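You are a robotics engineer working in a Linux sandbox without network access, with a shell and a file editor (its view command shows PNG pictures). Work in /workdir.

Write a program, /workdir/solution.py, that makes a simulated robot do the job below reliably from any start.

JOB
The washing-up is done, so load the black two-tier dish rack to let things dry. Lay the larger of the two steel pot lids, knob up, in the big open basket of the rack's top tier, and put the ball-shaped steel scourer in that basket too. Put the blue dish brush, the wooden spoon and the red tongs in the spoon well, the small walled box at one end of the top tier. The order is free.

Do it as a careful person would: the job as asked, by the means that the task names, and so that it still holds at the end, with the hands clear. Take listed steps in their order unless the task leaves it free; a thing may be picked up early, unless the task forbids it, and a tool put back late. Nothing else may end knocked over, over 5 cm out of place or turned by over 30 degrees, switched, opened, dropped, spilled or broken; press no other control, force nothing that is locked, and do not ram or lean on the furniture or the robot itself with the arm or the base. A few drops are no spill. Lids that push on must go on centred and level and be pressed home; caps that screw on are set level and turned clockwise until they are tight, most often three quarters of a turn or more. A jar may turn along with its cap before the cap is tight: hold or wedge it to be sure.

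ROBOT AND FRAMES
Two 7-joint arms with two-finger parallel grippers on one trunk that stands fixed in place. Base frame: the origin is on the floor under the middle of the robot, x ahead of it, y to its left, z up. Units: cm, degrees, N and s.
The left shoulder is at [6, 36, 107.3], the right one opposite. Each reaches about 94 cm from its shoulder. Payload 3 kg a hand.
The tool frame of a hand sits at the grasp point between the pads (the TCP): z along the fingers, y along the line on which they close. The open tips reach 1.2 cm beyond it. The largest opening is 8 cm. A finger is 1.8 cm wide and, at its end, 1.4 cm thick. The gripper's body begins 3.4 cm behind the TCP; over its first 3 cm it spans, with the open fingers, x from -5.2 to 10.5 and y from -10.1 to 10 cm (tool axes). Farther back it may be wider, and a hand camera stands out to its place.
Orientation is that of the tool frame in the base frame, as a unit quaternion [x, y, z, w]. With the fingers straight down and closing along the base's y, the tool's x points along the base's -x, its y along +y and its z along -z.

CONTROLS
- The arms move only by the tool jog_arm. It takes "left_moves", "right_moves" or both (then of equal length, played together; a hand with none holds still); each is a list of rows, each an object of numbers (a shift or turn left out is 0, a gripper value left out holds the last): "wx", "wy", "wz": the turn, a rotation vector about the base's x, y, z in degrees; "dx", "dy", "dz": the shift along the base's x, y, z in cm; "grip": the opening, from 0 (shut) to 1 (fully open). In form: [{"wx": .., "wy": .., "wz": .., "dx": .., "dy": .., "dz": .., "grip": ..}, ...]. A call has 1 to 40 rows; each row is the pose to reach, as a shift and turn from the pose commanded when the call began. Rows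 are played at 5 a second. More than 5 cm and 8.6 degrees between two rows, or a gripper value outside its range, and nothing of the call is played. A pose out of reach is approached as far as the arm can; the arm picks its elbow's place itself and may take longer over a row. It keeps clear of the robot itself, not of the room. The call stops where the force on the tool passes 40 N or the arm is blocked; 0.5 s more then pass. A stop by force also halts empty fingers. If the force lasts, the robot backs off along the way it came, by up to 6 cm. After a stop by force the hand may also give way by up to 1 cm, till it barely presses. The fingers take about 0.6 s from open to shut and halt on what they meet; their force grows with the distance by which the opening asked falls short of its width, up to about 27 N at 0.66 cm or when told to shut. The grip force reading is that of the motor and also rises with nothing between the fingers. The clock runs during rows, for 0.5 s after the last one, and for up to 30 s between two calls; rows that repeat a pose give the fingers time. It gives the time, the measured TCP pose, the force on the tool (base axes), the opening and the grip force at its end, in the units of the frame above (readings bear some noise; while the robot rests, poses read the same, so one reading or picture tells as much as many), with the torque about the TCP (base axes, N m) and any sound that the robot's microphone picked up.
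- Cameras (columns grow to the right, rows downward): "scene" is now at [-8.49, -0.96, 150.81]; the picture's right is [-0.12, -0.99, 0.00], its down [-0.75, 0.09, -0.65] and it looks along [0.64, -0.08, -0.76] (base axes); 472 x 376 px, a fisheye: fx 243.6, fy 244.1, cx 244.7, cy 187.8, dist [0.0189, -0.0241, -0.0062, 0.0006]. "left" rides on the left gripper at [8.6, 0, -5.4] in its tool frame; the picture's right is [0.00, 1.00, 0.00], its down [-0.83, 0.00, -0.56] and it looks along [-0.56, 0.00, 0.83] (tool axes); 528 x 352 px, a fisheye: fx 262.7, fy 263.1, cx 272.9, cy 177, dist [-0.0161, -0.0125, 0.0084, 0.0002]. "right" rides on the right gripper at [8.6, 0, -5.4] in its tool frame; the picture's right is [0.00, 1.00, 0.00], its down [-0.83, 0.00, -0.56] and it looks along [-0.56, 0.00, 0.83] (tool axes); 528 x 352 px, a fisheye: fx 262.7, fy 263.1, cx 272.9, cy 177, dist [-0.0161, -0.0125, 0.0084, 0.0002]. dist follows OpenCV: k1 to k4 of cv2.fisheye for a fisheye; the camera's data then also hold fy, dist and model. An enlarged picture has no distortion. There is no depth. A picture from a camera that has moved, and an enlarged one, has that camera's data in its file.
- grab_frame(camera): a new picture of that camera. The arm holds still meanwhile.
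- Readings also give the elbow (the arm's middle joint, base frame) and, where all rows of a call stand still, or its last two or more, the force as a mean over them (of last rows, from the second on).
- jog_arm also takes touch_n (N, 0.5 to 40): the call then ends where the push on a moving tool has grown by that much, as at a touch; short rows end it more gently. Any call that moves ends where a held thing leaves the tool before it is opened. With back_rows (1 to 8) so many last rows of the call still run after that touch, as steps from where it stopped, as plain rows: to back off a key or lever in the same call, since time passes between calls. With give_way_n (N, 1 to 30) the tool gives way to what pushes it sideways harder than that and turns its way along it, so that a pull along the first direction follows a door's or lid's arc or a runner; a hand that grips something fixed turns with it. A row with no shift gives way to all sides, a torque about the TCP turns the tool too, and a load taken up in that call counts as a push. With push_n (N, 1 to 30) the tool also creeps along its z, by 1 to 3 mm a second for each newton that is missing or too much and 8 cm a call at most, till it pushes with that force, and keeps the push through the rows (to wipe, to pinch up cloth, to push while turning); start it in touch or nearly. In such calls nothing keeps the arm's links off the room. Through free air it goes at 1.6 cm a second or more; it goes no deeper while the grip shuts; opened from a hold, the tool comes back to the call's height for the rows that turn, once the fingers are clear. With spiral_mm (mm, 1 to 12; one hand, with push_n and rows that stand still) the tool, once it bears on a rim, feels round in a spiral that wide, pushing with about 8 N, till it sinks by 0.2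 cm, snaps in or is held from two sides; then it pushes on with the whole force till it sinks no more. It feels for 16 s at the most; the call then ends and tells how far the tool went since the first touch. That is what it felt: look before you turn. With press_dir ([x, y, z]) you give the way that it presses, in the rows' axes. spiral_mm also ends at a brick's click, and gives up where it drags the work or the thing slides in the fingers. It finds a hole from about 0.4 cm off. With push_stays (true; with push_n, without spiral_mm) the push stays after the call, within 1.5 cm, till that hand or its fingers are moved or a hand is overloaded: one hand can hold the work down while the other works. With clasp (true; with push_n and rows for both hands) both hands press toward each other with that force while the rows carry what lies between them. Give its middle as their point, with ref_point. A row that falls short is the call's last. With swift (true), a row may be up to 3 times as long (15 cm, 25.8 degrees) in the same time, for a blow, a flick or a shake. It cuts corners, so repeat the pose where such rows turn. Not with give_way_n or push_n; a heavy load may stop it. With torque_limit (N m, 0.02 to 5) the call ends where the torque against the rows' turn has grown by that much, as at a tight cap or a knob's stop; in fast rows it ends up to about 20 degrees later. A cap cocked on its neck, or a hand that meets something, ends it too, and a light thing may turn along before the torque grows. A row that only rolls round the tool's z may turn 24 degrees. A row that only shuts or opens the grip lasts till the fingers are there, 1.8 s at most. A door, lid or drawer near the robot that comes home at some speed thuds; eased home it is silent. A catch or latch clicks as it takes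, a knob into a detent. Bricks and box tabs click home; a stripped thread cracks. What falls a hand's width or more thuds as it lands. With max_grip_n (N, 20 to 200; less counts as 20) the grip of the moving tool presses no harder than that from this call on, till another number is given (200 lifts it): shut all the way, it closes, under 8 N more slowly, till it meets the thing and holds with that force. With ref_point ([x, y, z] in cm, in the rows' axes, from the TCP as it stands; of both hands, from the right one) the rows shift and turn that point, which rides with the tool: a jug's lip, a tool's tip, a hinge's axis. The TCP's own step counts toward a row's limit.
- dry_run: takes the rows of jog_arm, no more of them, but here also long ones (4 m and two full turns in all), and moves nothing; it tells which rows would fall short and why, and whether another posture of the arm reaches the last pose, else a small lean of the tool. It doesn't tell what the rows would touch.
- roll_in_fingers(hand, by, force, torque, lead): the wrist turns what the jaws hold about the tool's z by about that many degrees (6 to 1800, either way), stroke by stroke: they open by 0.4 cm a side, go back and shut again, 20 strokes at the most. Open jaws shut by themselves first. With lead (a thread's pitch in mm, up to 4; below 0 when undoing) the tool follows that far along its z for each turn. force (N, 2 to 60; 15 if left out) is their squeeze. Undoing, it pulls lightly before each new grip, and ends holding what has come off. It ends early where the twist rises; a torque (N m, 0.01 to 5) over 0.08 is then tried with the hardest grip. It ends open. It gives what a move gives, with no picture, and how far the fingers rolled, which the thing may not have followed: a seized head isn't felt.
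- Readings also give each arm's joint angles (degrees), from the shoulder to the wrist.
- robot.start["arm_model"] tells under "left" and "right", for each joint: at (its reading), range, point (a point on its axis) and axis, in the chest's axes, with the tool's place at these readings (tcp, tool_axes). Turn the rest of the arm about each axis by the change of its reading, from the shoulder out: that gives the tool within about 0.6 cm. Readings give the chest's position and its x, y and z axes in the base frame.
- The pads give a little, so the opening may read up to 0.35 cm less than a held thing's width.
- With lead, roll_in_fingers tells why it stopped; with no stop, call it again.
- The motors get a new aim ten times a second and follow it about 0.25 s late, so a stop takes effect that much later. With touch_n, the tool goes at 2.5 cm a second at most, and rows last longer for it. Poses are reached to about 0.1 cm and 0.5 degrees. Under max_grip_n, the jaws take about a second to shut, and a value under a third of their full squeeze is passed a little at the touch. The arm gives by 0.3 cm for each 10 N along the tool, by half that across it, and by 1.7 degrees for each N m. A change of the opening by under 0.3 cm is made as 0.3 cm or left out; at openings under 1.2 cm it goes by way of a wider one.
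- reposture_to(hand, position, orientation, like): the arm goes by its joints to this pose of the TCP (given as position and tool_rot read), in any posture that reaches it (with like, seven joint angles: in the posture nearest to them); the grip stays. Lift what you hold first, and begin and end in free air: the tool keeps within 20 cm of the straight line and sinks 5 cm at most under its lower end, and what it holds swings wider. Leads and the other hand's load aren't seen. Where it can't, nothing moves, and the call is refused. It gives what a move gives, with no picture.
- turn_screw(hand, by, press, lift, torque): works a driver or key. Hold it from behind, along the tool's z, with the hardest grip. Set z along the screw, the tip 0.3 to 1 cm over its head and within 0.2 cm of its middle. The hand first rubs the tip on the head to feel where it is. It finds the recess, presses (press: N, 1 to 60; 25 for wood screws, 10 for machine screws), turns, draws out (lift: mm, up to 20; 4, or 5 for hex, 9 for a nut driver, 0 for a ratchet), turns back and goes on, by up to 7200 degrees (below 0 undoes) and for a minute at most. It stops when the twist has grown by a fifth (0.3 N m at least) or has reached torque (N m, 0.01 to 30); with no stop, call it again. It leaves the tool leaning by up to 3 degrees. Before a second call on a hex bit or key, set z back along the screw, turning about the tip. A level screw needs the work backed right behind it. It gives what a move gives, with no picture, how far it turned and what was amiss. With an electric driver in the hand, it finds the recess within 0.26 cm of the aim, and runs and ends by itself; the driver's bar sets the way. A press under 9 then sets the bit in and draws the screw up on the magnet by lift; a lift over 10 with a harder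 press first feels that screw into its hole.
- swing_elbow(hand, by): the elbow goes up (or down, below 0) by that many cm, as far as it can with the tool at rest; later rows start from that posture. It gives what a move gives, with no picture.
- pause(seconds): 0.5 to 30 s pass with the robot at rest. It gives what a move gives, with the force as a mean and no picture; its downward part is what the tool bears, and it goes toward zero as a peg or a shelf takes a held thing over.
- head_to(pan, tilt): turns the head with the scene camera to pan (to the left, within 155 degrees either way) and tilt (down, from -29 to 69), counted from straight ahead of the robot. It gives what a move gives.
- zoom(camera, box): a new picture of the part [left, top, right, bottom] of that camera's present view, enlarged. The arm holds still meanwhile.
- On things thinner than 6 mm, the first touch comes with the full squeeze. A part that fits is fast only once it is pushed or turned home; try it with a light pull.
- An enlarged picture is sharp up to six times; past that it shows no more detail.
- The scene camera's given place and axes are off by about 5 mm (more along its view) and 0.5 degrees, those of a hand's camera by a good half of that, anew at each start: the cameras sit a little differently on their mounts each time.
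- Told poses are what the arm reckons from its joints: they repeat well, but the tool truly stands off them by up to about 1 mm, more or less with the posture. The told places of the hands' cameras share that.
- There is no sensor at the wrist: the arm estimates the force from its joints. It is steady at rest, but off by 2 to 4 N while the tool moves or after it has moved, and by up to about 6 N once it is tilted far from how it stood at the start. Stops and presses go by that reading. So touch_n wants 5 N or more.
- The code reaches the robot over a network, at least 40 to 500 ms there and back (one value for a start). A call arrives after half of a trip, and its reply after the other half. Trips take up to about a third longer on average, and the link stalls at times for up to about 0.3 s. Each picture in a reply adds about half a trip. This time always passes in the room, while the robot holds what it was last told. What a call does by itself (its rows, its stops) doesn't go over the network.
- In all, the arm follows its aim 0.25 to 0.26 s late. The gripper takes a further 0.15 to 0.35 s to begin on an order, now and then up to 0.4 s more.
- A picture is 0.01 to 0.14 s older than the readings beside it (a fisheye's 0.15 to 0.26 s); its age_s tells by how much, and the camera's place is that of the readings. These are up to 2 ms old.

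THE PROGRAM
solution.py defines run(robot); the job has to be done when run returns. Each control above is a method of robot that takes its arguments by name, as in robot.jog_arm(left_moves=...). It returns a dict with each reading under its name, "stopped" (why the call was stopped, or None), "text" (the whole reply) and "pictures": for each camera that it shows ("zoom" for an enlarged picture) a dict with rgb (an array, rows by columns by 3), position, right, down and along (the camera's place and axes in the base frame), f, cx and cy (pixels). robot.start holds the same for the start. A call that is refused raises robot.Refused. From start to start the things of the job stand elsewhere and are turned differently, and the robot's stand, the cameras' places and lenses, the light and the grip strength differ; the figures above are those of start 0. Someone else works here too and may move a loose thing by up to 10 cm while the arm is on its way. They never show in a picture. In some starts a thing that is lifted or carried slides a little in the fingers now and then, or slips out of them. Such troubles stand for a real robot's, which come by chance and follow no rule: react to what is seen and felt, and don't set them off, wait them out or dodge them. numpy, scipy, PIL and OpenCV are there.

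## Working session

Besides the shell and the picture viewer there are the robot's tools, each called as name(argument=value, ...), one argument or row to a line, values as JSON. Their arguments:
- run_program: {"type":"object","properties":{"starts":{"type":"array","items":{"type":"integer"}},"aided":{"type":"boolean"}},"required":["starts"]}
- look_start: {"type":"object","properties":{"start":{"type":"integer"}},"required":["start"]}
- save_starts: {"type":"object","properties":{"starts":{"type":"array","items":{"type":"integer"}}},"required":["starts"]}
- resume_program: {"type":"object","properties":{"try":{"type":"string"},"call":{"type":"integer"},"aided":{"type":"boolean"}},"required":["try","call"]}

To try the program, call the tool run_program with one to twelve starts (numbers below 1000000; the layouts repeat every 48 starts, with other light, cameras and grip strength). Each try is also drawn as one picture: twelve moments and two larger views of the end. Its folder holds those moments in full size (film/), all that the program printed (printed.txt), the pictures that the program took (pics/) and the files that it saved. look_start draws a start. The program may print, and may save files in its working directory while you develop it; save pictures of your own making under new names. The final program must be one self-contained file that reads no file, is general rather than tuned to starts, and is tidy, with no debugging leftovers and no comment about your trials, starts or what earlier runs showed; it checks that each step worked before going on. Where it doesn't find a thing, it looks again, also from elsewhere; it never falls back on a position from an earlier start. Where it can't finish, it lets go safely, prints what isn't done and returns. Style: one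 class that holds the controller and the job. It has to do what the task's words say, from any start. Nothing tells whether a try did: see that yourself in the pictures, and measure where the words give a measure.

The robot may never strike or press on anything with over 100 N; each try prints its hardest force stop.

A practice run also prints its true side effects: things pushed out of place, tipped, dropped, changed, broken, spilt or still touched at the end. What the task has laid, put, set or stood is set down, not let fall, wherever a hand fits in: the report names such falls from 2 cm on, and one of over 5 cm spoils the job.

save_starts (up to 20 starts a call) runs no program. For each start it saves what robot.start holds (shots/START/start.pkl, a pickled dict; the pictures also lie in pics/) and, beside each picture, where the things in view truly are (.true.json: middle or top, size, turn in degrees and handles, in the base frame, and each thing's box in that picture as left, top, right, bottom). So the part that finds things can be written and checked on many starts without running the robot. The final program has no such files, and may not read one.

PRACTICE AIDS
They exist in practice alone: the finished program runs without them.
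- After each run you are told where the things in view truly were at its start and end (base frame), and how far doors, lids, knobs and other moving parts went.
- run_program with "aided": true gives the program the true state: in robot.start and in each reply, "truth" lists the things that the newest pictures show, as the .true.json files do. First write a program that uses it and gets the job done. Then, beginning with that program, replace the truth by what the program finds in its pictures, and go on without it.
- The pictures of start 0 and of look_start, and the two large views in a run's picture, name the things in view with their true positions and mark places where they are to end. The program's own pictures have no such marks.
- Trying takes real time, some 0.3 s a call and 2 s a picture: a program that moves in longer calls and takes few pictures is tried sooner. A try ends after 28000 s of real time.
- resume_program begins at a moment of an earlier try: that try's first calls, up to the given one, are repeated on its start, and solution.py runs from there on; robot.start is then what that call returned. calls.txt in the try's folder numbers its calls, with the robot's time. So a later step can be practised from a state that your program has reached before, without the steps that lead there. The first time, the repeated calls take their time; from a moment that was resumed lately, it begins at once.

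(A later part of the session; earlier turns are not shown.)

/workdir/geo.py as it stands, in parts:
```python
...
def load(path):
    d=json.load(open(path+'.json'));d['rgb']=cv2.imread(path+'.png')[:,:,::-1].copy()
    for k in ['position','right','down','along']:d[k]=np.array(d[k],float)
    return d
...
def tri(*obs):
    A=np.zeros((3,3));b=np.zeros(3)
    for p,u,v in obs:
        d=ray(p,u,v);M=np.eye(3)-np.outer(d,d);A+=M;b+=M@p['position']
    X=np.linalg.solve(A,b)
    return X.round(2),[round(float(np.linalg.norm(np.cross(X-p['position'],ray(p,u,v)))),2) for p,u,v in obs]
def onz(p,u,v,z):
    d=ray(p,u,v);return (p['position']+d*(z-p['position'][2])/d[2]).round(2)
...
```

View /workdir/a.png

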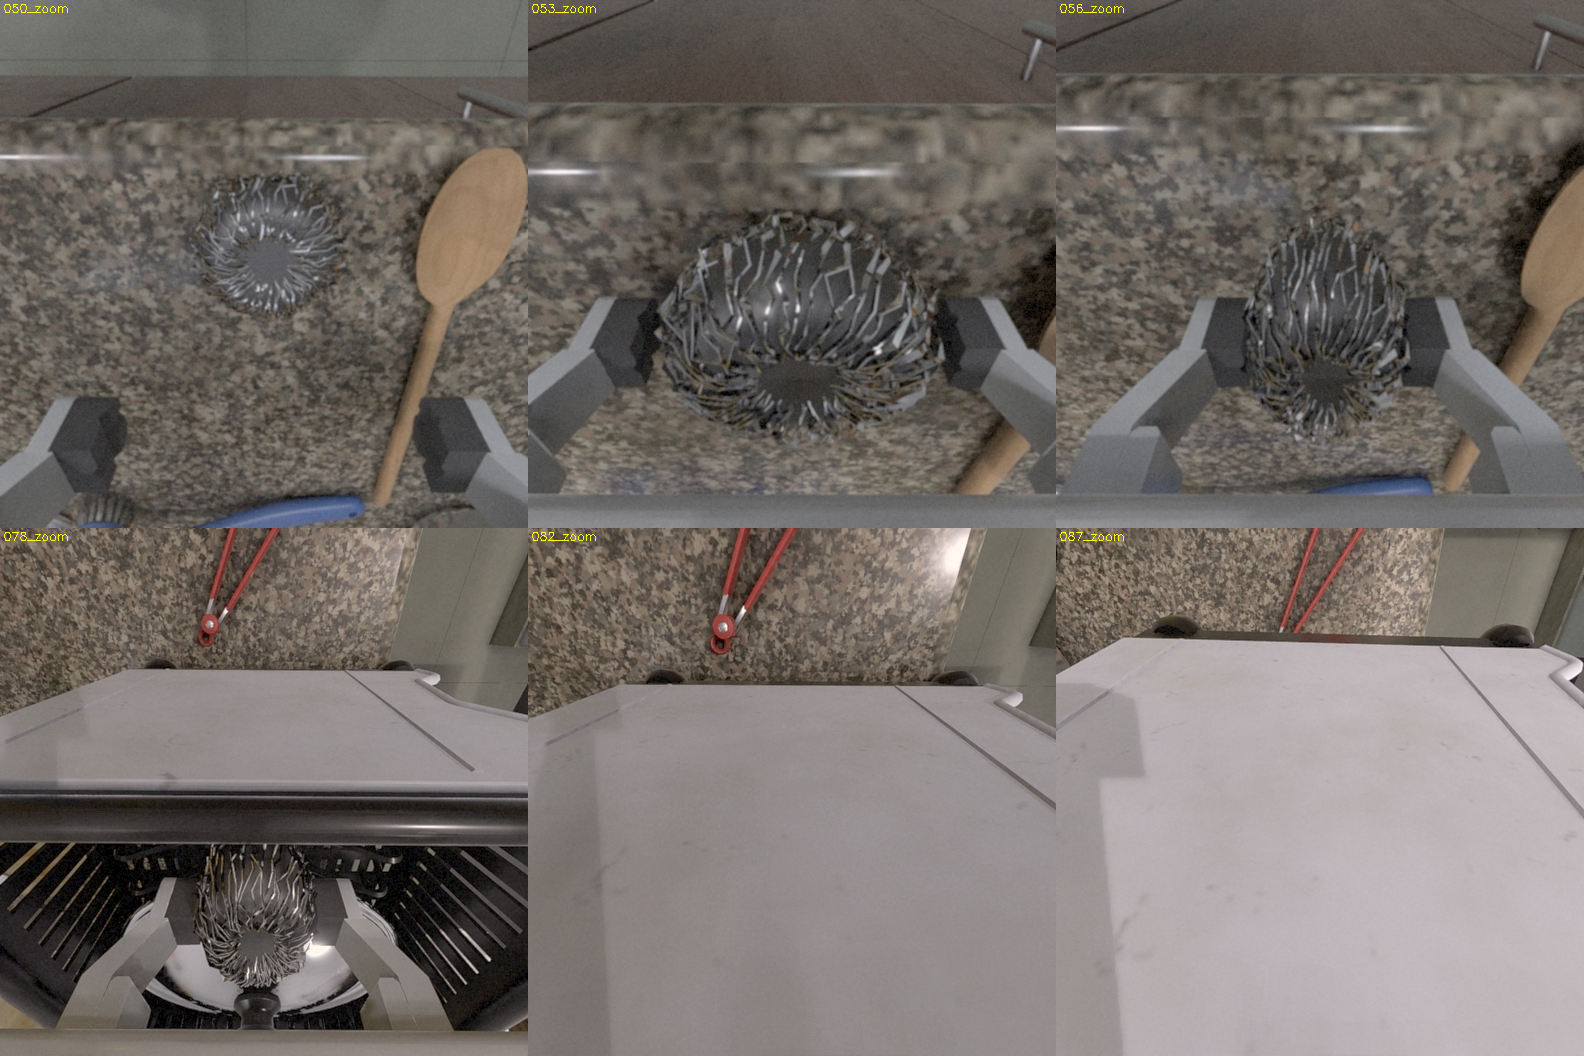

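View /workdir/b.png

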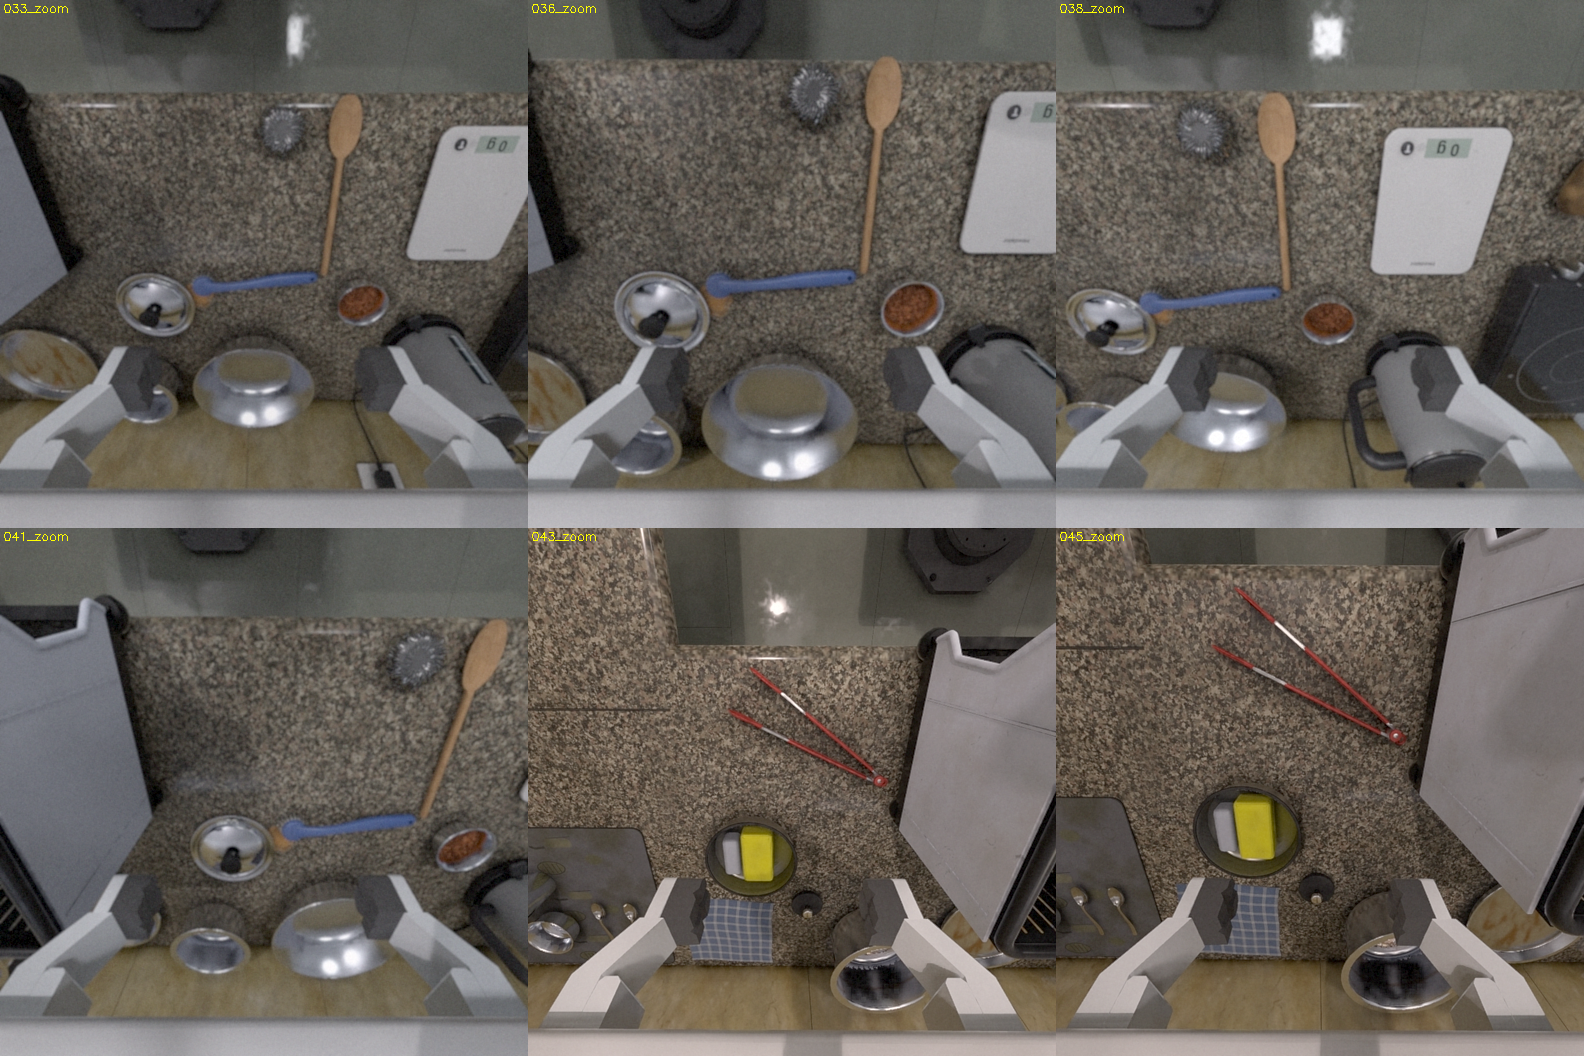

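```bash
cd /workdir; ls; ls src runs; cat src/k.py
```

```text
a.png
all.txt
b.png
geo.py
kin.py
lib0.py
m0.png
m1.png
mont.py
o103.png
o113.png
pics
runs
shots
solution.py
src
start0
t1.py
t2.py
t3.py
t4.py
runs:
004_start0
005_start0
006_start0
007_start0
008_start0
009_start0

src:
e1.py
e2.py
e3.py
k.py
import numpy as np, pickle, cv2
from scipy.spatial.transform import Rotation

UP = np.array([0.0, 0.0, 1.0])
FINGERS_DOWN = np.diag([-1.0, 1.0, -1.0])
MIRROR = np.array([1.0, -1.0, 1.0])
LINKS = [(0, 0, 0), (0, 0, -90), (0, 31.6, 90), (8.25, 0, 90), (-8.25, 38.4, -90), (0, 0, 90), (8.8, 0, 90)]
JOINT_SIGN = np.array([1, 1, 1, -1, 1, -1, 1.0])
JOINT_ZERO = np.array([0, 0, 0, 0, 0, 180, 0.0])
LOW = np.array([-164, -99, -164, 6, -164, -33, -209.0])
HIGH = np.array([164, 99, 164, 174, 164, 179, 119.0])
SHOULDER = np.array([6, -36, 107.3])

def unit(v):
    v = np.asarray(v, float)
    return v / np.maximum(np.linalg.norm(v, axis=-1, keepdims=True), 1e-9)

def turn(axis, degrees):
    return Rotation.from_rotvec(unit(axis) * degrees, degrees=True).as_matrix()

def heading(degrees):
    return np.array([np.cos(np.radians(degrees)), np.sin(np.radians(degrees)), 0.0])

def pose(position, rotation):
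    T = np.eye(4)
    T[:3, :3], T[:3, 3] = rotation, position
    return T

def axes(x, z):
    z = unit(z); y = unit(np.cross(z, x))
    return np.column_stack([np.cross(y, z), y, z])

def mirrored(side, T):
    m = np.array([1, -1 if side == 'left' else 1, 1, 1.0])
    return T * m * m[:, None]

def frames(side, q):
    q = np.radians(np.atleast_2d(q) * JOINT_SIGN + JOINT_ZERO)
    T = np.tile(pose(SHOULDER, np.eye(3)), (len(q), 1, 1))
    out = []
    for (a, d, twist), angle in zip(LINKS, q.T):
        ca, sa, c, s = np.cos(np.radians(twist)), np.sin(np.radians(twist)), np.cos(angle), np.sin(angle)
        step = np.tile([[0, 0, 0, a], [0, 0, -sa, -d * sa], [0, 0, ca, d * ca], [0, 0, 0, 1.0]], (len(q), 1, 1))
        step[:, :3, 0] = np.column_stack([c, s * ca, s * sa])
        step[:, :3, 1] = np.column_stack([-s, c * ca, c * sa])
        T = T @ step
        out.append(T)
    out.append(T @ pose([0, 0, 20.7], np.diag([-1.0, -1, 1])))
    return mirrored(side, np.stack(out, 1))

def solve(side, goals, seeds, rounds=40):
    q = np.array(np.atleast_2d(seeds), float)
    goals = np.broadcast_to(goals, (len(q), 4, 4))
    sign = JOINT_SIGN * (-1 if side == 'left' else 1)
    for _ in range(rounds):
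        F = frames(side, q)
        tool = F[:, 7]
        twist = Rotation.from_matrix(goals[:, :3, :3] @ tool[:, :3, :3].transpose(0, 2, 1)).as_rotvec()
        error = np.hstack([(goals[:, :3, 3] - tool[:, :3, 3]) / 30, twist])
        size = np.linalg.norm(error, axis=1)
        if size.max() < 1e-3:
            break
        axis = F[:, :7, :3, 2] * sign[:, None]
        J = np.concatenate([np.cross(axis, tool[:, None, :3, 3] - F[:, :7, :3, 3]) / 30, axis], 2)
        error *= np.minimum(1, 0.5 / (size + 1e-9))[:, None]
        step = J @ np.linalg.solve(J.transpose(0, 2, 1) @ J + 0.002 * np.eye(6), error[..., None])
        q = np.clip(q + np.degrees(step[..., 0]), LOW + 3, HIGH - 3)
    return q, size < 4e-3

def line(a, b, n):
    return np.linspace(a, b, n).tolist()

BODY = {
    3: line([0, 0, -5, 6.3], [0, 0, 5, 6.3], 3),
    4: line([0, 0, -32, 6], [0, 0, -21, 6], 3) + line([0, 4, -17, 5], [0, 8.8, -5, 4.4], 4)
       + line([0, 8.3, 0, 5.2], [0, -1, 0, 5.4], 3),
    6: line([0, 0, -4, 4.9], [0, 0, 8, 4.7], 4) + [[4.6, 4.6, 8.3, 2.8]],
    7: [s for z in (-5.4, -8, -10.5) for s in line([0, -8.2, z, 2.3], [0, 8.2, z, 2.3], 8)]
       + [[x, y, -4.2, 0.8] for x in (-1.2, 1.2) for y in (-9.4, 9.4)]
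       + [[-3.7, 0, -5.7, 2.2], [9.2, 0, -6.3, 2.1], [6, 0, -8, 1.2]],
}

def spheres(side, q):
    F = frames(side, q)
    flip = MIRROR if side == 'left' else 1
    centres = [(np.array(s)[:, :3] * flip) @ F[:, i, :3, :3].transpose(0, 2, 1) + F[:, i, None, :3, 3] for i, s in BODY.items()]
    return np.concatenate(centres, 1), np.concatenate([np.array(s)[:, 3] for s in BODY.values()])

class Bot:
    def __init__(self, robot):
        self.robot = robot; self.now = robot.start; self.truth = {}; self.log = []
        self.note(robot.start)
    def note(self, r):
        t = r.get('truth')
        if t:
            for x in (t['things'] if isinstance(t, dict) else t): self.truth[x['name']] = x
        if 'left_position' in r: self.now = r
        return r
    def tool(self, h):
        return pose(self.now[h + '_position'], Rotation.from_quat(self.now[h + '_tool_rot']).as_matrix())
    def q(self, h): return np.array(self.now[h + '_joint angles'])
    def say(self, tag, h):
        r = self.now
        extra = [l for l in r['text'].split('\n') if not l.startswith(('left_', 'right_', 'chest', 'head', 'time_s')) and 'joints allow' not in l]
        print('%5.1f' % r['time_s'], tag, h, r[h + '_position'], 'F', r[h + '_contact_force'], 'w', r[h + '_gripper_width'], r[h + '_finger_force'], 'q', r[h + '_joint angles'], r['stopped'], extra)
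    def jog(self, h, T, speed=15, grip=None, **kw):
        T0 = self.tool(h); d = T[:3, 3] - T0[:3, 3]; w = Rotation.from_matrix(T[:3, :3] @ T0[:3, :3].T).as_rotvec(degrees=True)
        n = min(40, int(max(np.linalg.norm(d) / speed * 5, np.linalg.norm(w) / 7)) + 1)
        rows = [dict(zip(['dx', 'dy', 'dz', 'wx', 'wy', 'wz'], map(float, np.r_[d, w] * k / n))) for k in range(1, n + 1)]
        if grip is not None:
            for x in rows: x['grip'] = grip / 8
        self.note(self.robot.jog_arm(**{h + '_moves': rows}, **kw)); self.say('jog', h)
    def shift(self, h, d, **kw):
        T = self.tool(h); T[:3, 3] += d; self.jog(h, T, **kw)
    def grip(self, h, w, **kw):
        self.note(self.robot.jog_arm(**{h + '_moves': [{'grip': w / 8}] * 2}, **kw)); self.say('grip', h)
    def rep(self, h, q):
        T = frames(h, q)[0, 7]
        self.note(self.robot.reposture_to(hand=h, position=T[:3, 3].tolist(), orientation=Rotation.from_matrix(T[:3, :3]).as_quat().tolist(), like=[float(x) for x in q]))
        print('   asked', np.round(q, 1)); self.say('rep', h)
    def best(self, h, T, near=None):
        rng = np.random.default_rng(0)
        seeds = np.array([0, 10, 0, 90, 0, 90, -40]) + rng.uniform(-1, 1, (60, 7)) * [60, 30, 60, 40, 70, 60, 160]
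        q, ok = solve(h, T, seeds)
        q = q[ok]; assert len(q), 'unreachable'
        margin = np.minimum(q - LOW, HIGH - q)
        cost = (np.maximum(0, 25 - margin) ** 2).sum(1) / 100 + (q[:, 2] / 60) ** 2 + (q[:, 4] / 90) ** 2 + (((q - self.q(h)) / 150) ** 2).sum(1)
        return q[cost.argmin()]
    def go(self, h, T):
        q = self.best(h, T); q0 = self.q(h)
        try: self.rep(h, q)
        except self.robot.Refused as e:
            print('REFUSED', e, q0, q.round(1))
            for k in (1, 2, 3, 4): self.rep(h, q0 + (q - q0) * k / 4)
    def zoom(self, c, box):
        r = self.note(self.robot.zoom(camera=c, box=[int(v) for v in box])); self.log.append((c, r['pictures']['zoom'], {k: v for k, v in self.now.items() if k != 'pictures'})); return r['pictures']['zoom']
    def grab(self, c):
        r = self.note(self.robot.grab_frame(camera=c)); return r['pictures'][c]
    def tr(self, n, cam='scene'):
        self.grab(cam); print('   TRUTH', self.truth[n]); return self.truth[n]
    def save(self): pickle.dump(self.log, open('log.pkl', 'wb'))
def down(yaw): return turn(UP, yaw) @ FINGERS_DOWN
```

```bash
cd /workdir; cat geo.py lib0.py mont.py; cat src/e3.py; head -60 all.txt
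```

```text
import json,cv2,numpy as np
def load(path):
    d=json.load(open(path+'.json'));d['rgb']=cv2.imread(path+'.png')[:,:,::-1].copy()
    for k in ['position','right','down','along']:d[k]=np.array(d[k],float)
    return d
def proj(p,X):
    X=np.asarray(X,float)-p['position'];x,y,z=X@p['right'],X@p['down'],X@p['along']
    if p.get('model')=='fisheye':
        r=np.hypot(x,y)+1e-9;t=np.arctan2(r,z);k=p['dist'];td=t*(1+k[0]*t**2+k[1]*t**4+k[2]*t**6+k[3]*t**8)
        return np.stack([p['cx']+p['f']*td*x/r,p['cy']+p['fy']*td*y/r],-1)
    z=np.maximum(z,1e-3)
    return np.stack([p['cx']+p['f']*x/z,p['cy']+p['f']*y/z],-1)
def ray(p,u,v):
    d=p['along']+p['right']*(u-p['cx'])/p['f']+p['down']*(v-p['cy'])/p['f'];return d/np.linalg.norm(d)
def tri(*obs):
    A=np.zeros((3,3));b=np.zeros(3)
    for p,u,v in obs:
        d=ray(p,u,v);M=np.eye(3)-np.outer(d,d);A+=M;b+=M@p['position']
    X=np.linalg.solve(A,b)
    return X.round(2),[round(float(np.linalg.norm(np.cross(X-p['position'],ray(p,u,v)))),2) for p,u,v in obs]
def onz(p,u,v,z):
    d=ray(p,u,v);return (p['position']+d*(z-p['position'][2])/d[2]).round(2)
def ortho(p,x0,x1,y0,y1,z,s=10):
    X,Y=np.meshgrid(np.arange(x1,x0,-1/s),np.arange(y1,y0,-1/s),indexing='ij')
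    uv=proj(p,np.dstack([X,Y,np.full_like(X,z)])).astype(np.float32)
    return cv2.remap(p['rgb'],uv[...,0],uv[...,1],cv2.INTER_LINEAR)
import json,pickle,numpy as np
def truth(s):
    T={}
    for c in ['scene','left','right']:
        for t in json.load(open(f'shots/{s}/pics/000_{c}.true.json'))['things']:
            T.setdefault(t['name'],t)
    return T
def start(s): return pickle.load(open(f'shots/{s}/start.pkl','rb'))
import sys,cv2,numpy as np
def mont(ims,cols,out,gamma=1.0,cell=None):
    h=max(i.shape[0] for i in ims);w=max(i.shape[1] for i in ims)
    rows=-(-len(ims)//cols);M=np.zeros((rows*h,cols*w,3),np.uint8)
    for k,i in enumerate(ims):
        if i.ndim==2:i=np.dstack([i]*3)
        M[k//cols*h:k//cols*h+i.shape[0],k%cols*w:k%cols*w+i.shape[1]]=i
    if gamma!=1:M=(255*(M/255.)**gamma).astype(np.uint8)
    cv2.imwrite(out,M)
if __name__=='__main__':
    out,cols,g=sys.argv[1],int(sys.argv[2]),float(sys.argv[3])
    ims=[cv2.imread(f) for f in sys.argv[4:]]
    for i,f in zip(ims,sys.argv[4:]): cv2.putText(i,f.split('/')[-1][:-4],(3,12),0,0.4,(0,255,255),1)
    print([i.shape for i in ims]);mont(ims,cols,out,g)
def run(robot):
    b = Bot(robot)
    A = np.array
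    for p, t in [([62, 32, 125], 5), ([72, 32, 120], 15), ([62, 50, 120], 5), ([62,15,120],5)]:
        b.go('left', pose(p, turn([0, 1, 0], t) @ down(0)))
        b.zoom('left', [100, 0, 450, 350])
    b.go('right', pose([62, -66, 122], turn([0, 1, 0], 10) @ down(0)))
    b.zoom('right', [100, 0, 450, 350])
    b.go('right', pose([70, -62, 118], turn([0, 1, 0], 10) @ down(0)))
    b.zoom('right', [100, 0, 450, 350])
    b.go('right', pose([45, -50, 130], down(0)))
    b.go('left', pose([54.5, 35.5, 98], down(0)))
    b.zoom('left', [130, 30, 410, 310])
    b.jog('left', pose([54.5, 35.5, 88.2], down(0)), speed=5, touch_n=8)
    b.zoom('left', [130, 70, 410, 350])
    b.grip('left', 0)
    b.shift('left', [0, 0, 3])
    b.zoom('left', [130, 70, 410, 350])
    b.tr('steel scourer')
    b.jog('left', pose([56, 17, 91], down(0)))
    b.shift('left', [0, 0, -4], speed=1.5, touch_n=6)
    b.grip('left', 8)
    b.shift('left', [0, 0, 10])
    b.go('left', pose([45, 50, 115], down(0)))
    s = b.tr('steel scourer')
    b.go('right', pose([48, 0, 130], down(40)))
    T = pose(s['centre'][:2] + [88.2], down(42))
    q, ok = solve('right', T, [75, 50, -50, 50, 0, 80, 0]); print(q, ok)
    H = T.copy(); H[:3, 3] = [54, 14, 122]
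    qh, ok = solve('right', H, q); b.rep('right', qh[0])
    H[:3, 3] = [56, 17, 96]; b.jog('right', H, grip=8)
    b.jog('right', T, speed=5)
    b.grip('right', 0)
    H[:3, 3] = [55, 14, 122]; b.jog('right', H)
    b.jog('right', pose([64.4, -42.6, 122], down(90)))
    b.tr('steel scourer')
    b.shift('right', [0, 0, -9])
    b.zoom('right', [100, 0, 450, 350])
    b.shift('right', [0, 0, -8], speed=1.5, touch_n=6)
    b.tr('steel scourer', 'right')
    b.zoom('right', [100, 0, 450, 350])
    b.grip('right', 8)
    b.shift('right', [0, 0, 15])
    b.tr('steel scourer', 'right'); print(b.truth['large steel lid'])
    b.zoom('right', [100, 0, 450, 350])
    b.save()
0 [47.98, 21.7, 139.13] [44.88, -18.51, 137.4] [-6.9, 49.5] [0.01, -0.0, 107.29]
     dish brush [81.0, 31.0, 88.0] [25.0, 5.0, 3.9] -88.0 [[80.7, 37.5, 87.3]] [86.0, 89.9]
     dish rack [62.5, -24.4, 99.7] [29.7, 46.9, 27.4] -180.0  [86.0, 113.4]
     dish rack spoon well [59.0, -9.8, 103.6] [11.0, 13.0] -180.0  
     dish rack top basket [64.4, -31.5, 103.6] [22.0, 28.0] -180.0  
     large steel lid [62.4, 15.5, 88.9] [21.4, 21.4, 5.8] 104.0 [[62.4, 15.5, 91.0]] [86.0, 91.8]
     steel scourer [54.5, 35.5, 87.7] [7.4, 7.4, 3.5] -125.0  [86.0, 89.5]
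     tongs [63.8, -62.4, 87.5] [26.9, 4.5, 3.0] -122.0 [[64.2, -59.0, 87.5]] [86.0, 89.0]
     wooden spoon [65.0, 45.0, 86.8] [29.9, 4.8, 1.6] 180.0 [[70.9, 45.0, 86.6]] [86.0, 87.6]
1 [47.03, 11.88, 136.34] [44.78, -18.7, 140.27] [-0.5, 35.3] [0.01, -0.0, 107.3]
     dish brush [81.0, 26.0, 88.0] [25.0, 5.0, 3.9] -88.0 [[80.7, 32.5, 87.3]] [86.0, 89.9]
     dish rack spoon well [58.9, -14.8, 103.6] [11.0, 13.0] 180.0  
     dish rack top basket [64.3, -36.5, 103.6] [22.0, 28.0] 180.0  
     large steel lid [65.5, 13.1, 88.9] [21.4, 21.4, 5.8] 0.0 [[65.5, 13.1, 91.0]] [86.0, 91.8]
     steel scourer [63.8, 31.1, 87.7] [7.4, 7.4, 3.5] -159.0  [86.0, 89.5]
     tongs [66.6, -58.9, 87.5] [26.9, 4.5, 3.0] -170.0 [[69.5, -56.9, 87.5]] [86.0, 89.0]
     wooden spoon [65.0, 40.0, 86.8] [29.9, 4.8, 1.6] 180.0 [[71.0, 39.9, 86.6]] [86.0, 87.6]
2 [36.56, 18.69, 145.36] [48.11, -23.92, 135.14] [-10.0, 34.8] [0.0, 0.01, 107.28]
     dish brush [81.0, 31.0, 88.0] [25.0, 5.0, 3.9] -88.0 [[80.7, 37.5, 87.3]] [86.0, 89.9]
     dish rack [62.5, -24.4, 99.7] [29.7, 46.9, 27.4] -180.0  [86.0, 113.4]
     dish rack spoon well [59.0, -9.8, 103.6] [11.0, 13.0] -180.0  
     dish rack top basket [64.4, -31.5, 103.6] [22.0, 28.0] -180.0  
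     large steel lid [59.3, 17.1, 88.9] [21.4, 21.4, 5.8] 8.0 [[59.3, 17.1, 91.0]] [86.0, 91.8]
     steel scourer [69.8, 35.9, 87.7] [7.4, 7.4, 3.5] -74.0  [86.0, 89.5]
     tongs [69.9, -59.8, 87.5] [26.9, 4.5, 3.0] -176.0 [[73.0, -58.1, 87.5]] [86.0, 89.0]
     wooden spoon [65.0, 45.0, 86.8] [29.9, 4.8, 1.6] 180.0 [[70.9, 45.0, 86.6]] [86.0, 87.6]
3 [42.81, 22.78, 140.5] [42.51, -23.32, 139.39] [-15.7, 39.1] [0.02, -0.0, 107.3]
     dish brush [86.0, 31.0, 88.0] [25.0, 5.0, 3.9] -88.0 [[85.7, 37.5, 87.3]] [86.0, 89.9]
     dish rack spoon well [63.9, -9.8, 103.6] [11.0, 13.0] 180.0  
     dish rack top basket [69.3, -31.5, 103.6] [22.0, 28.0] 180.0  
     large steel lid [67.2, 17.2, 88.9] [21.4, 21.4, 5.8] -95.0 [[67.2, 17.2, 91.0]] [86.0, 91.8]
     steel scourer [74.6, 37.1, 87.7] [7.4, 7.4, 3.5] -8.0  [86.0, 89.5]
     tongs [68.5, -56.6, 87.5] [26.9, 4.5, 3.0] -13.0 [[65.1, -57.3, 87.5]] [86.0, 89.0]
     wooden spoon [70.0, 45.0, 86.8] [29.9, 4.8, 1.6] 180.0 [[76.0, 44.9, 86.6]] [86.0, 87.6]
4 [31.63, 11.26, 143.96] [38.17, -15.02, 143.21] [-13.4, 26.4] [0.0, 0.0, 107.3]
     dish brush [86.0, 31.0, 88.0] [25.0, 5.0, 3.9] -88.0 [[85.7, 37.5, 87.3]] [86.0, 89.9]
     dish rack spoon well [63.9, -9.8, 103.6] [11.0, 13.0] 180.0  
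     dish rack top basket [69.3, -31.5, 103.6] [22.0, 28.0] 180.0  
     large steel lid [66.1, 12.8, 88.9] [21.4, 21.4, 5.8] -175.0 [[66.1, 12.8, 91.0]] [86.0, 91.8]
     steel scourer [59.1, 33.6, 87.7] [7.4, 7.4, 3.5] 2.0  [86.0, 89.5]
     wooden spoon [70.0, 45.0, 86.8] [29.9, 4.8, 1.6] 180.0 [[76.0, 44.9, 86.6]] [86.0, 87.6]
5 [39.02, 12.74, 141.11] [31.91, -10.48, 144.78] [10.5, 39.1] [-0.01, -0.0, 107.3]
     dish brush [81.0, 31.0, 88.0] [25.0, 5.0, 3.9] -88.0 [[80.7, 37.5, 87.3]] [86.0, 89.9]
     dish rack spoon well [58.9, -9.8, 103.6] [11.0, 13.0] 180.0  
     dish rack top basket [64.3, -31.5, 103.6] [22.0, 28.0] 180.0  
     large steel lid [64.0, 16.2, 88.9] [21.4, 21.4, 5.8] 100.0 [[64.0, 16.2, 91.0]] [86.0, 91.8]
     steel scourer [67.8, 36.3, 87.7] [7.4, 7.4, 3.5] -154.0  [86.0, 89.5]
     tongs [65.5, -58.5, 87.5] [26.9, 4.5, 3.0] 180.0 [[68.7, -57.0, 87.5]] [86.0, 89.0]
     wooden spoon [65.0, 45.0, 86.8] [29.9, 4.8, 1.6] 180.0 [[71.0, 44.9, 86.6]] [86.0, 87.6]
6 [37.64, 16.43, 143.63] [45.53, -16.82, 138.67] [1.9, 51.3] [-0.02, 0.01, 107.32]
     dish brush [81.0, 31.0, 88.0] [25.0, 5.0, 3.9] -88.0 [[80.7, 37.5, 87.3]] [86.0, 89.9]
     dish rack [62.5, -24.5, 99.7] [29.7, 46.9, 27.4] 180.0  [86.0, 113.4]
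     dish rack spoon well [58.9, -9.8, 103.6] [11.0, 13.0] 180.0  
     dish rack top basket [64.3, -31.5, 103.6] [22.0, 28.0] 180.0  
     large steel lid [64.0, 17.0, 88.9] [21.4, 21.4, 5.8] 180.0 [[64.0, 17.0, 91.0]] [86.0, 91.8]
     steel scourer [69.4, 34.6, 87.7] [7.4, 7.4, 3.5] -36.0  [86.0, 89.5]
     tongs [70.8, -57.1, 87.5] [26.9, 4.5, 3.0] -176.0 [[73.8, -55.5, 87.5]] [86.0, 89.0]
     wooden spoon [65.0, 45.0, 86.8] [29.9, 4.8, 1.6] 180.0 [[71.0, 44.9, 86.6]] [86.0, 87.6]
7 [36.77, 18.24, 143.75] [38.25, -14.88, 144.06] [-1.9, 37.1] [0.02, 0.01, 107.3]
     dish brush [86.0, 31.0, 88.0] [25.0, 5.0, 3.9] -88.0 [[85.7, 37.5, 87.3]] [86.0, 89.9]
```

```bash
cd /workdir; ls start0/pics runs/008_start0 runs/008_start0/film runs/005_start0/pics | head -120; python3 mont.py a.png 3 0.8 runs/009_start0/pics/0{33,36,38,41,43,45}_zoom.png
```

```text
runs/005_start0/pics:
000_left.json
000_left.png
000_right.json
000_right.png
000_scene.json
000_scene.png
003_zoom.json
003_zoom.png
004_zoom.json
004_zoom.png
005_zoom.json
005_zoom.png
008_zoom.json
008_zoom.png
010_zoom.json
010_zoom.png
013_zoom.json
013_zoom.png
015_zoom.json
015_zoom.png
017_zoom.json
017_zoom.png
022_zoom.json
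022_zoom.png
026_zoom.json
026_zoom.png
030_right.json
030_right.png
031_zoom.json
031_zoom.png
033_zoom.json
033_zoom.png
036_zoom.json
036_zoom.png
038_zoom.json
038_zoom.png
041_zoom.json
041_zoom.png
043_zoom.json
043_zoom.png
046_zoom.json
046_zoom.png
048_zoom.json
048_zoom.png
049_scene.json
049_scene.png

runs/008_start0:
calls.txt
film
film.png
log.pkl
pics
printed.txt
solution.py

runs/008_start0/film:
00_0s.png
01_14s.png
02_19s.png
03_28s.png
04_38s.png
05_49s.png
06_55s.png
07_62s.png
08_70s.png
09_75s.png
10_106s.png
11_107s.png

start0/pics:
000_left.json
000_left.png
000_right.json
000_right.png
000_scene.json
000_scene.png
[(528, 528, 3), (528, 528, 3), (528, 528, 3), (528, 528, 3), (528, 528, 3), (528, 528, 3)]
```

View /workdir/a.png

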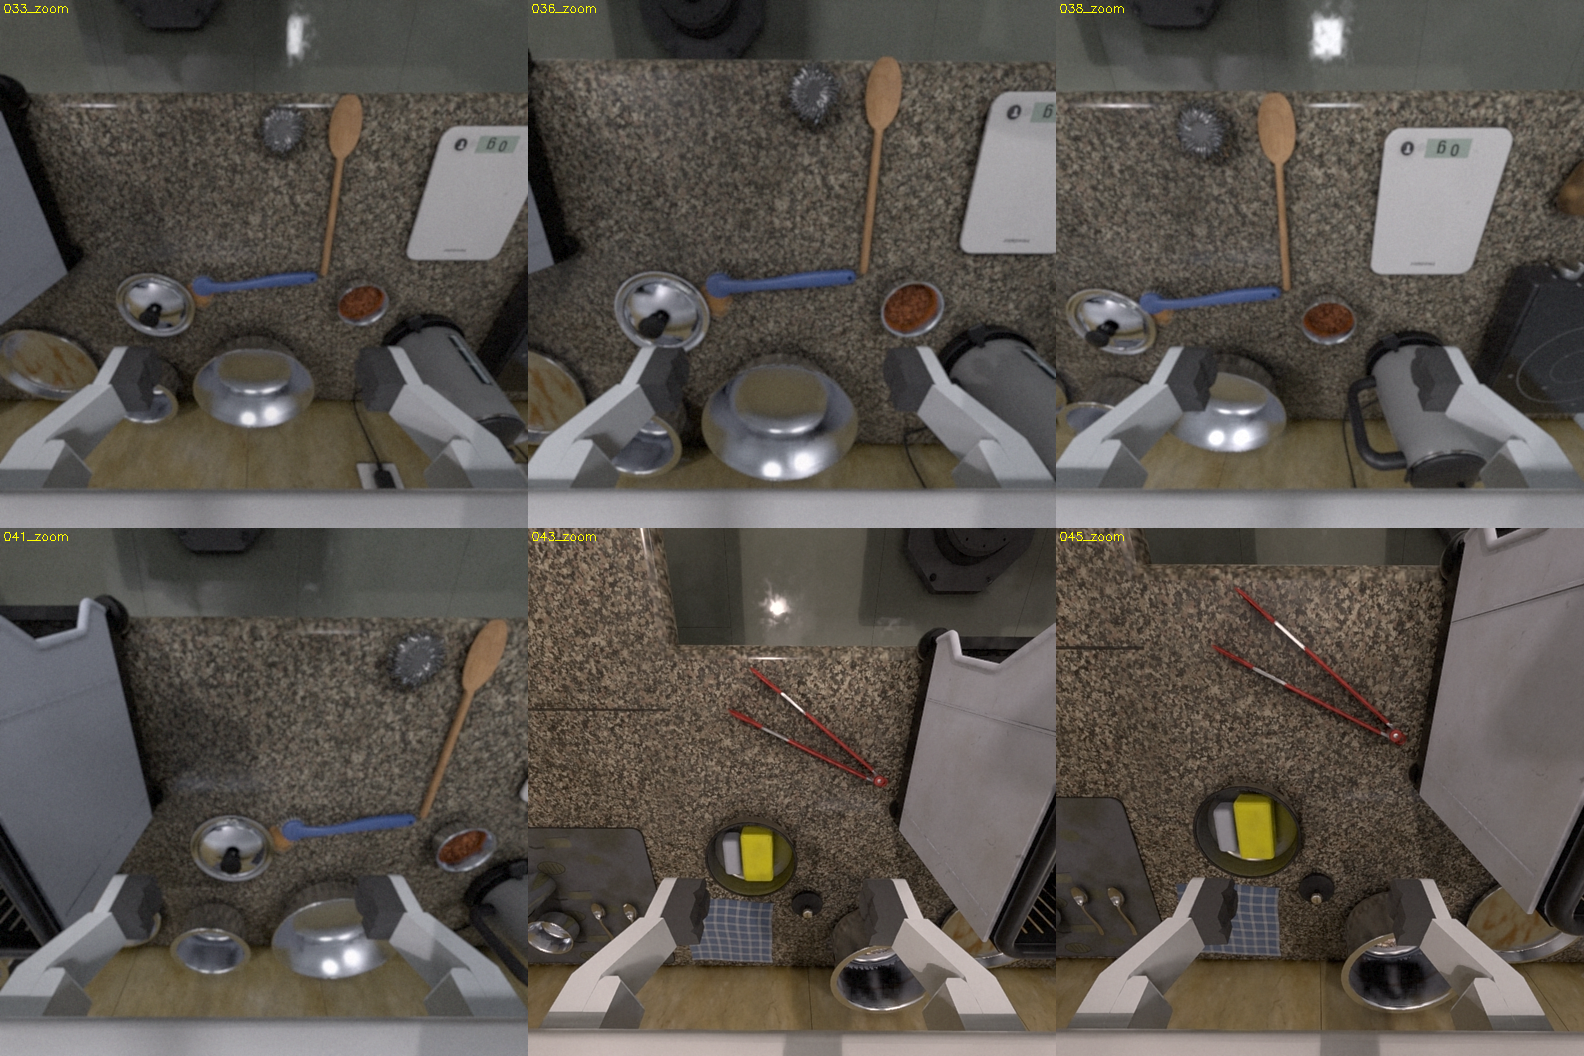

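View /workdir/start0/pics/000_scene.png

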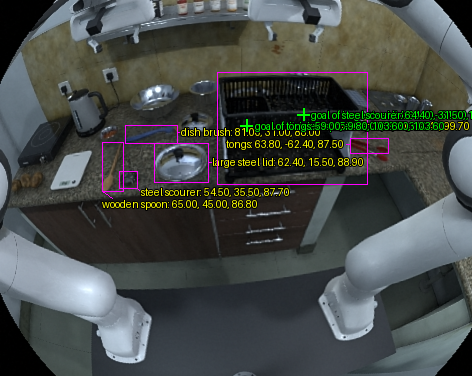

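```bash
cd /workdir; python3 mont.py a.png 3 0.6 runs/005_start0/pics/0{03,04,08,10,13,15}_zoom.png; cat > t5.py <<'E'
from geo import *
L=[load('runs/009_start0/pics/%03d_zoom'%k) for k in (33,36,38,41,43,45)]
for p in L: print(p['position'],p['f'])
print('bowl near rim', tri((L[0],254,348),(L[1],780-528,368)))
print('bowl far rim', tri((L[0],254,428),(L[1],780-528,479)))
for z in (90,92,94,96,98):
  print(z,[onz(L[1],u-528,v,z) for u,v in [(703,418),(857,418),(780,368),(780,479)]],[onz(L[0],u,v,z) for u,v in [(194,386),(314,386),(254,348),(254,428)]])
print('lentil',[onz(L[1],u-528,v,90) for u,v in [(880,310),(944,305),(912,281),(912,338)]])
print('small lid',[onz(L[1],u-528,v,86.5) for u,v in [(614,308),(710,312),(660,271),(665,350)]])
print('scale',[onz(L[2],u-1056,v,88) for u,v in [(1385,128),(1513,128),(1470,273),(1371,273)]])
print('kettle',[onz(L[2],u-1056,v,87) for u,v in [(1366,360),(1405,333),(1445,350)]])
print('sponge bowl',[onz(L[5],u-1056,v-528,90.5) for u,v in [(1194,830),(1302,835),(1248,785),(1248,878)]])
E
python3 t5.py
```

```text
[(528, 528, 3), (528, 528, 3), (528, 528, 3), (528, 528, 3), (528, 528, 3), (528, 528, 3)]
[ 53.95  32.2  131.21] 259.9
[ 65.08  32.01 127.49] 259.9
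[ 53.94  50.11 126.27] 259.9
[ 53.92  15.2  126.16] 259.9
[ 54.33 -66.07 128.85] 259.9
[ 62.34 -62.08 124.86] 259.9
bowl near rim (array([96.44, 30.98, 90.45]), [0.02, 0.02])
bowl far rim (array([109.57,  31.03, 100.02]), [0.02, 0.02])
90 [array([108.48,  16.14,  90.  ]), array([108.59,  45.61,  90.  ]), array([96.82, 30.95, 90.  ]), array([125.8 ,  30.71,  90.  ])] [array([109.65,  16.25,  90.  ]), array([109.67,  45.41,  90.  ]), array([96.91, 30.98, 90.  ]), array([127.44,  30.63,  90.  ])]
92 [array([106.16,  16.99,  92.  ]), array([106.26,  44.89,  92.  ]), array([95.13, 31.01, 92.  ]), array([122.56,  30.78,  92.  ])] [array([106.94,  17.03,  92.  ]), array([106.97,  44.77,  92.  ]), array([94.82, 31.04, 92.  ]), array([123.88,  30.71,  92.  ])]
94 [array([103.85,  17.83,  94.  ]), array([103.94,  44.16,  94.  ]), array([93.43, 31.06, 94.  ]), array([119.32,  30.85,  94.  ])] [array([104.24,  17.8 ,  94.  ]), array([104.27,  44.12,  94.  ]), array([92.74, 31.1 , 94.  ]), array([120.31,  30.78,  94.  ])]
96 [array([101.53,  18.68,  96.  ]), array([101.62,  43.43,  96.  ]), array([91.74, 31.12, 96.  ]), array([116.09,  30.92,  96.  ])] [array([101.54,  18.57,  96.  ]), array([101.56,  43.48,  96.  ]), array([90.65, 31.16, 96.  ]), array([116.74,  30.86,  96.  ])]
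98 [array([99.22, 19.53, 98.  ]), array([99.3 , 42.71, 98.  ]), array([90.05, 31.18, 98.  ]), array([112.85,  30.99,  98.  ])] [array([98.83, 19.35, 98.  ]), array([98.86, 42.84, 98.  ]), array([88.57, 31.22, 98.  ]), array([113.18,  30.93,  98.  ])]
lentil [array([85.35, 47.26, 90.  ]), array([84.46, 57.48, 90.  ]), array([80.29, 51.64, 90.  ]), array([90.67, 53.31, 90.  ])]
small lid [array([86.79,  1.74, 86.5 ]), array([87.6 , 18.54, 86.5 ]), array([79.87, 10.94, 86.5 ]), array([95.6 ,  9.34, 86.5 ])]
scale [array([54.3 , 59.23, 88.  ]), array([54.37, 75.82, 88.  ]), array([76.04, 76.4 , 88.  ]), array([75.97, 59.58, 88.  ])]
kettle [array([98.04, 60.91, 87.  ]), array([90.42, 68.02, 87.  ]), array([95.16, 77.14, 87.  ])]
sponge bowl [array([ 83.37, -80.74,  90.5 ]), array([ 84.27, -64.14,  90.5 ]), array([ 75.93, -71.64,  90.5 ]), array([ 92.77, -73.43,  90.5 ])]
```

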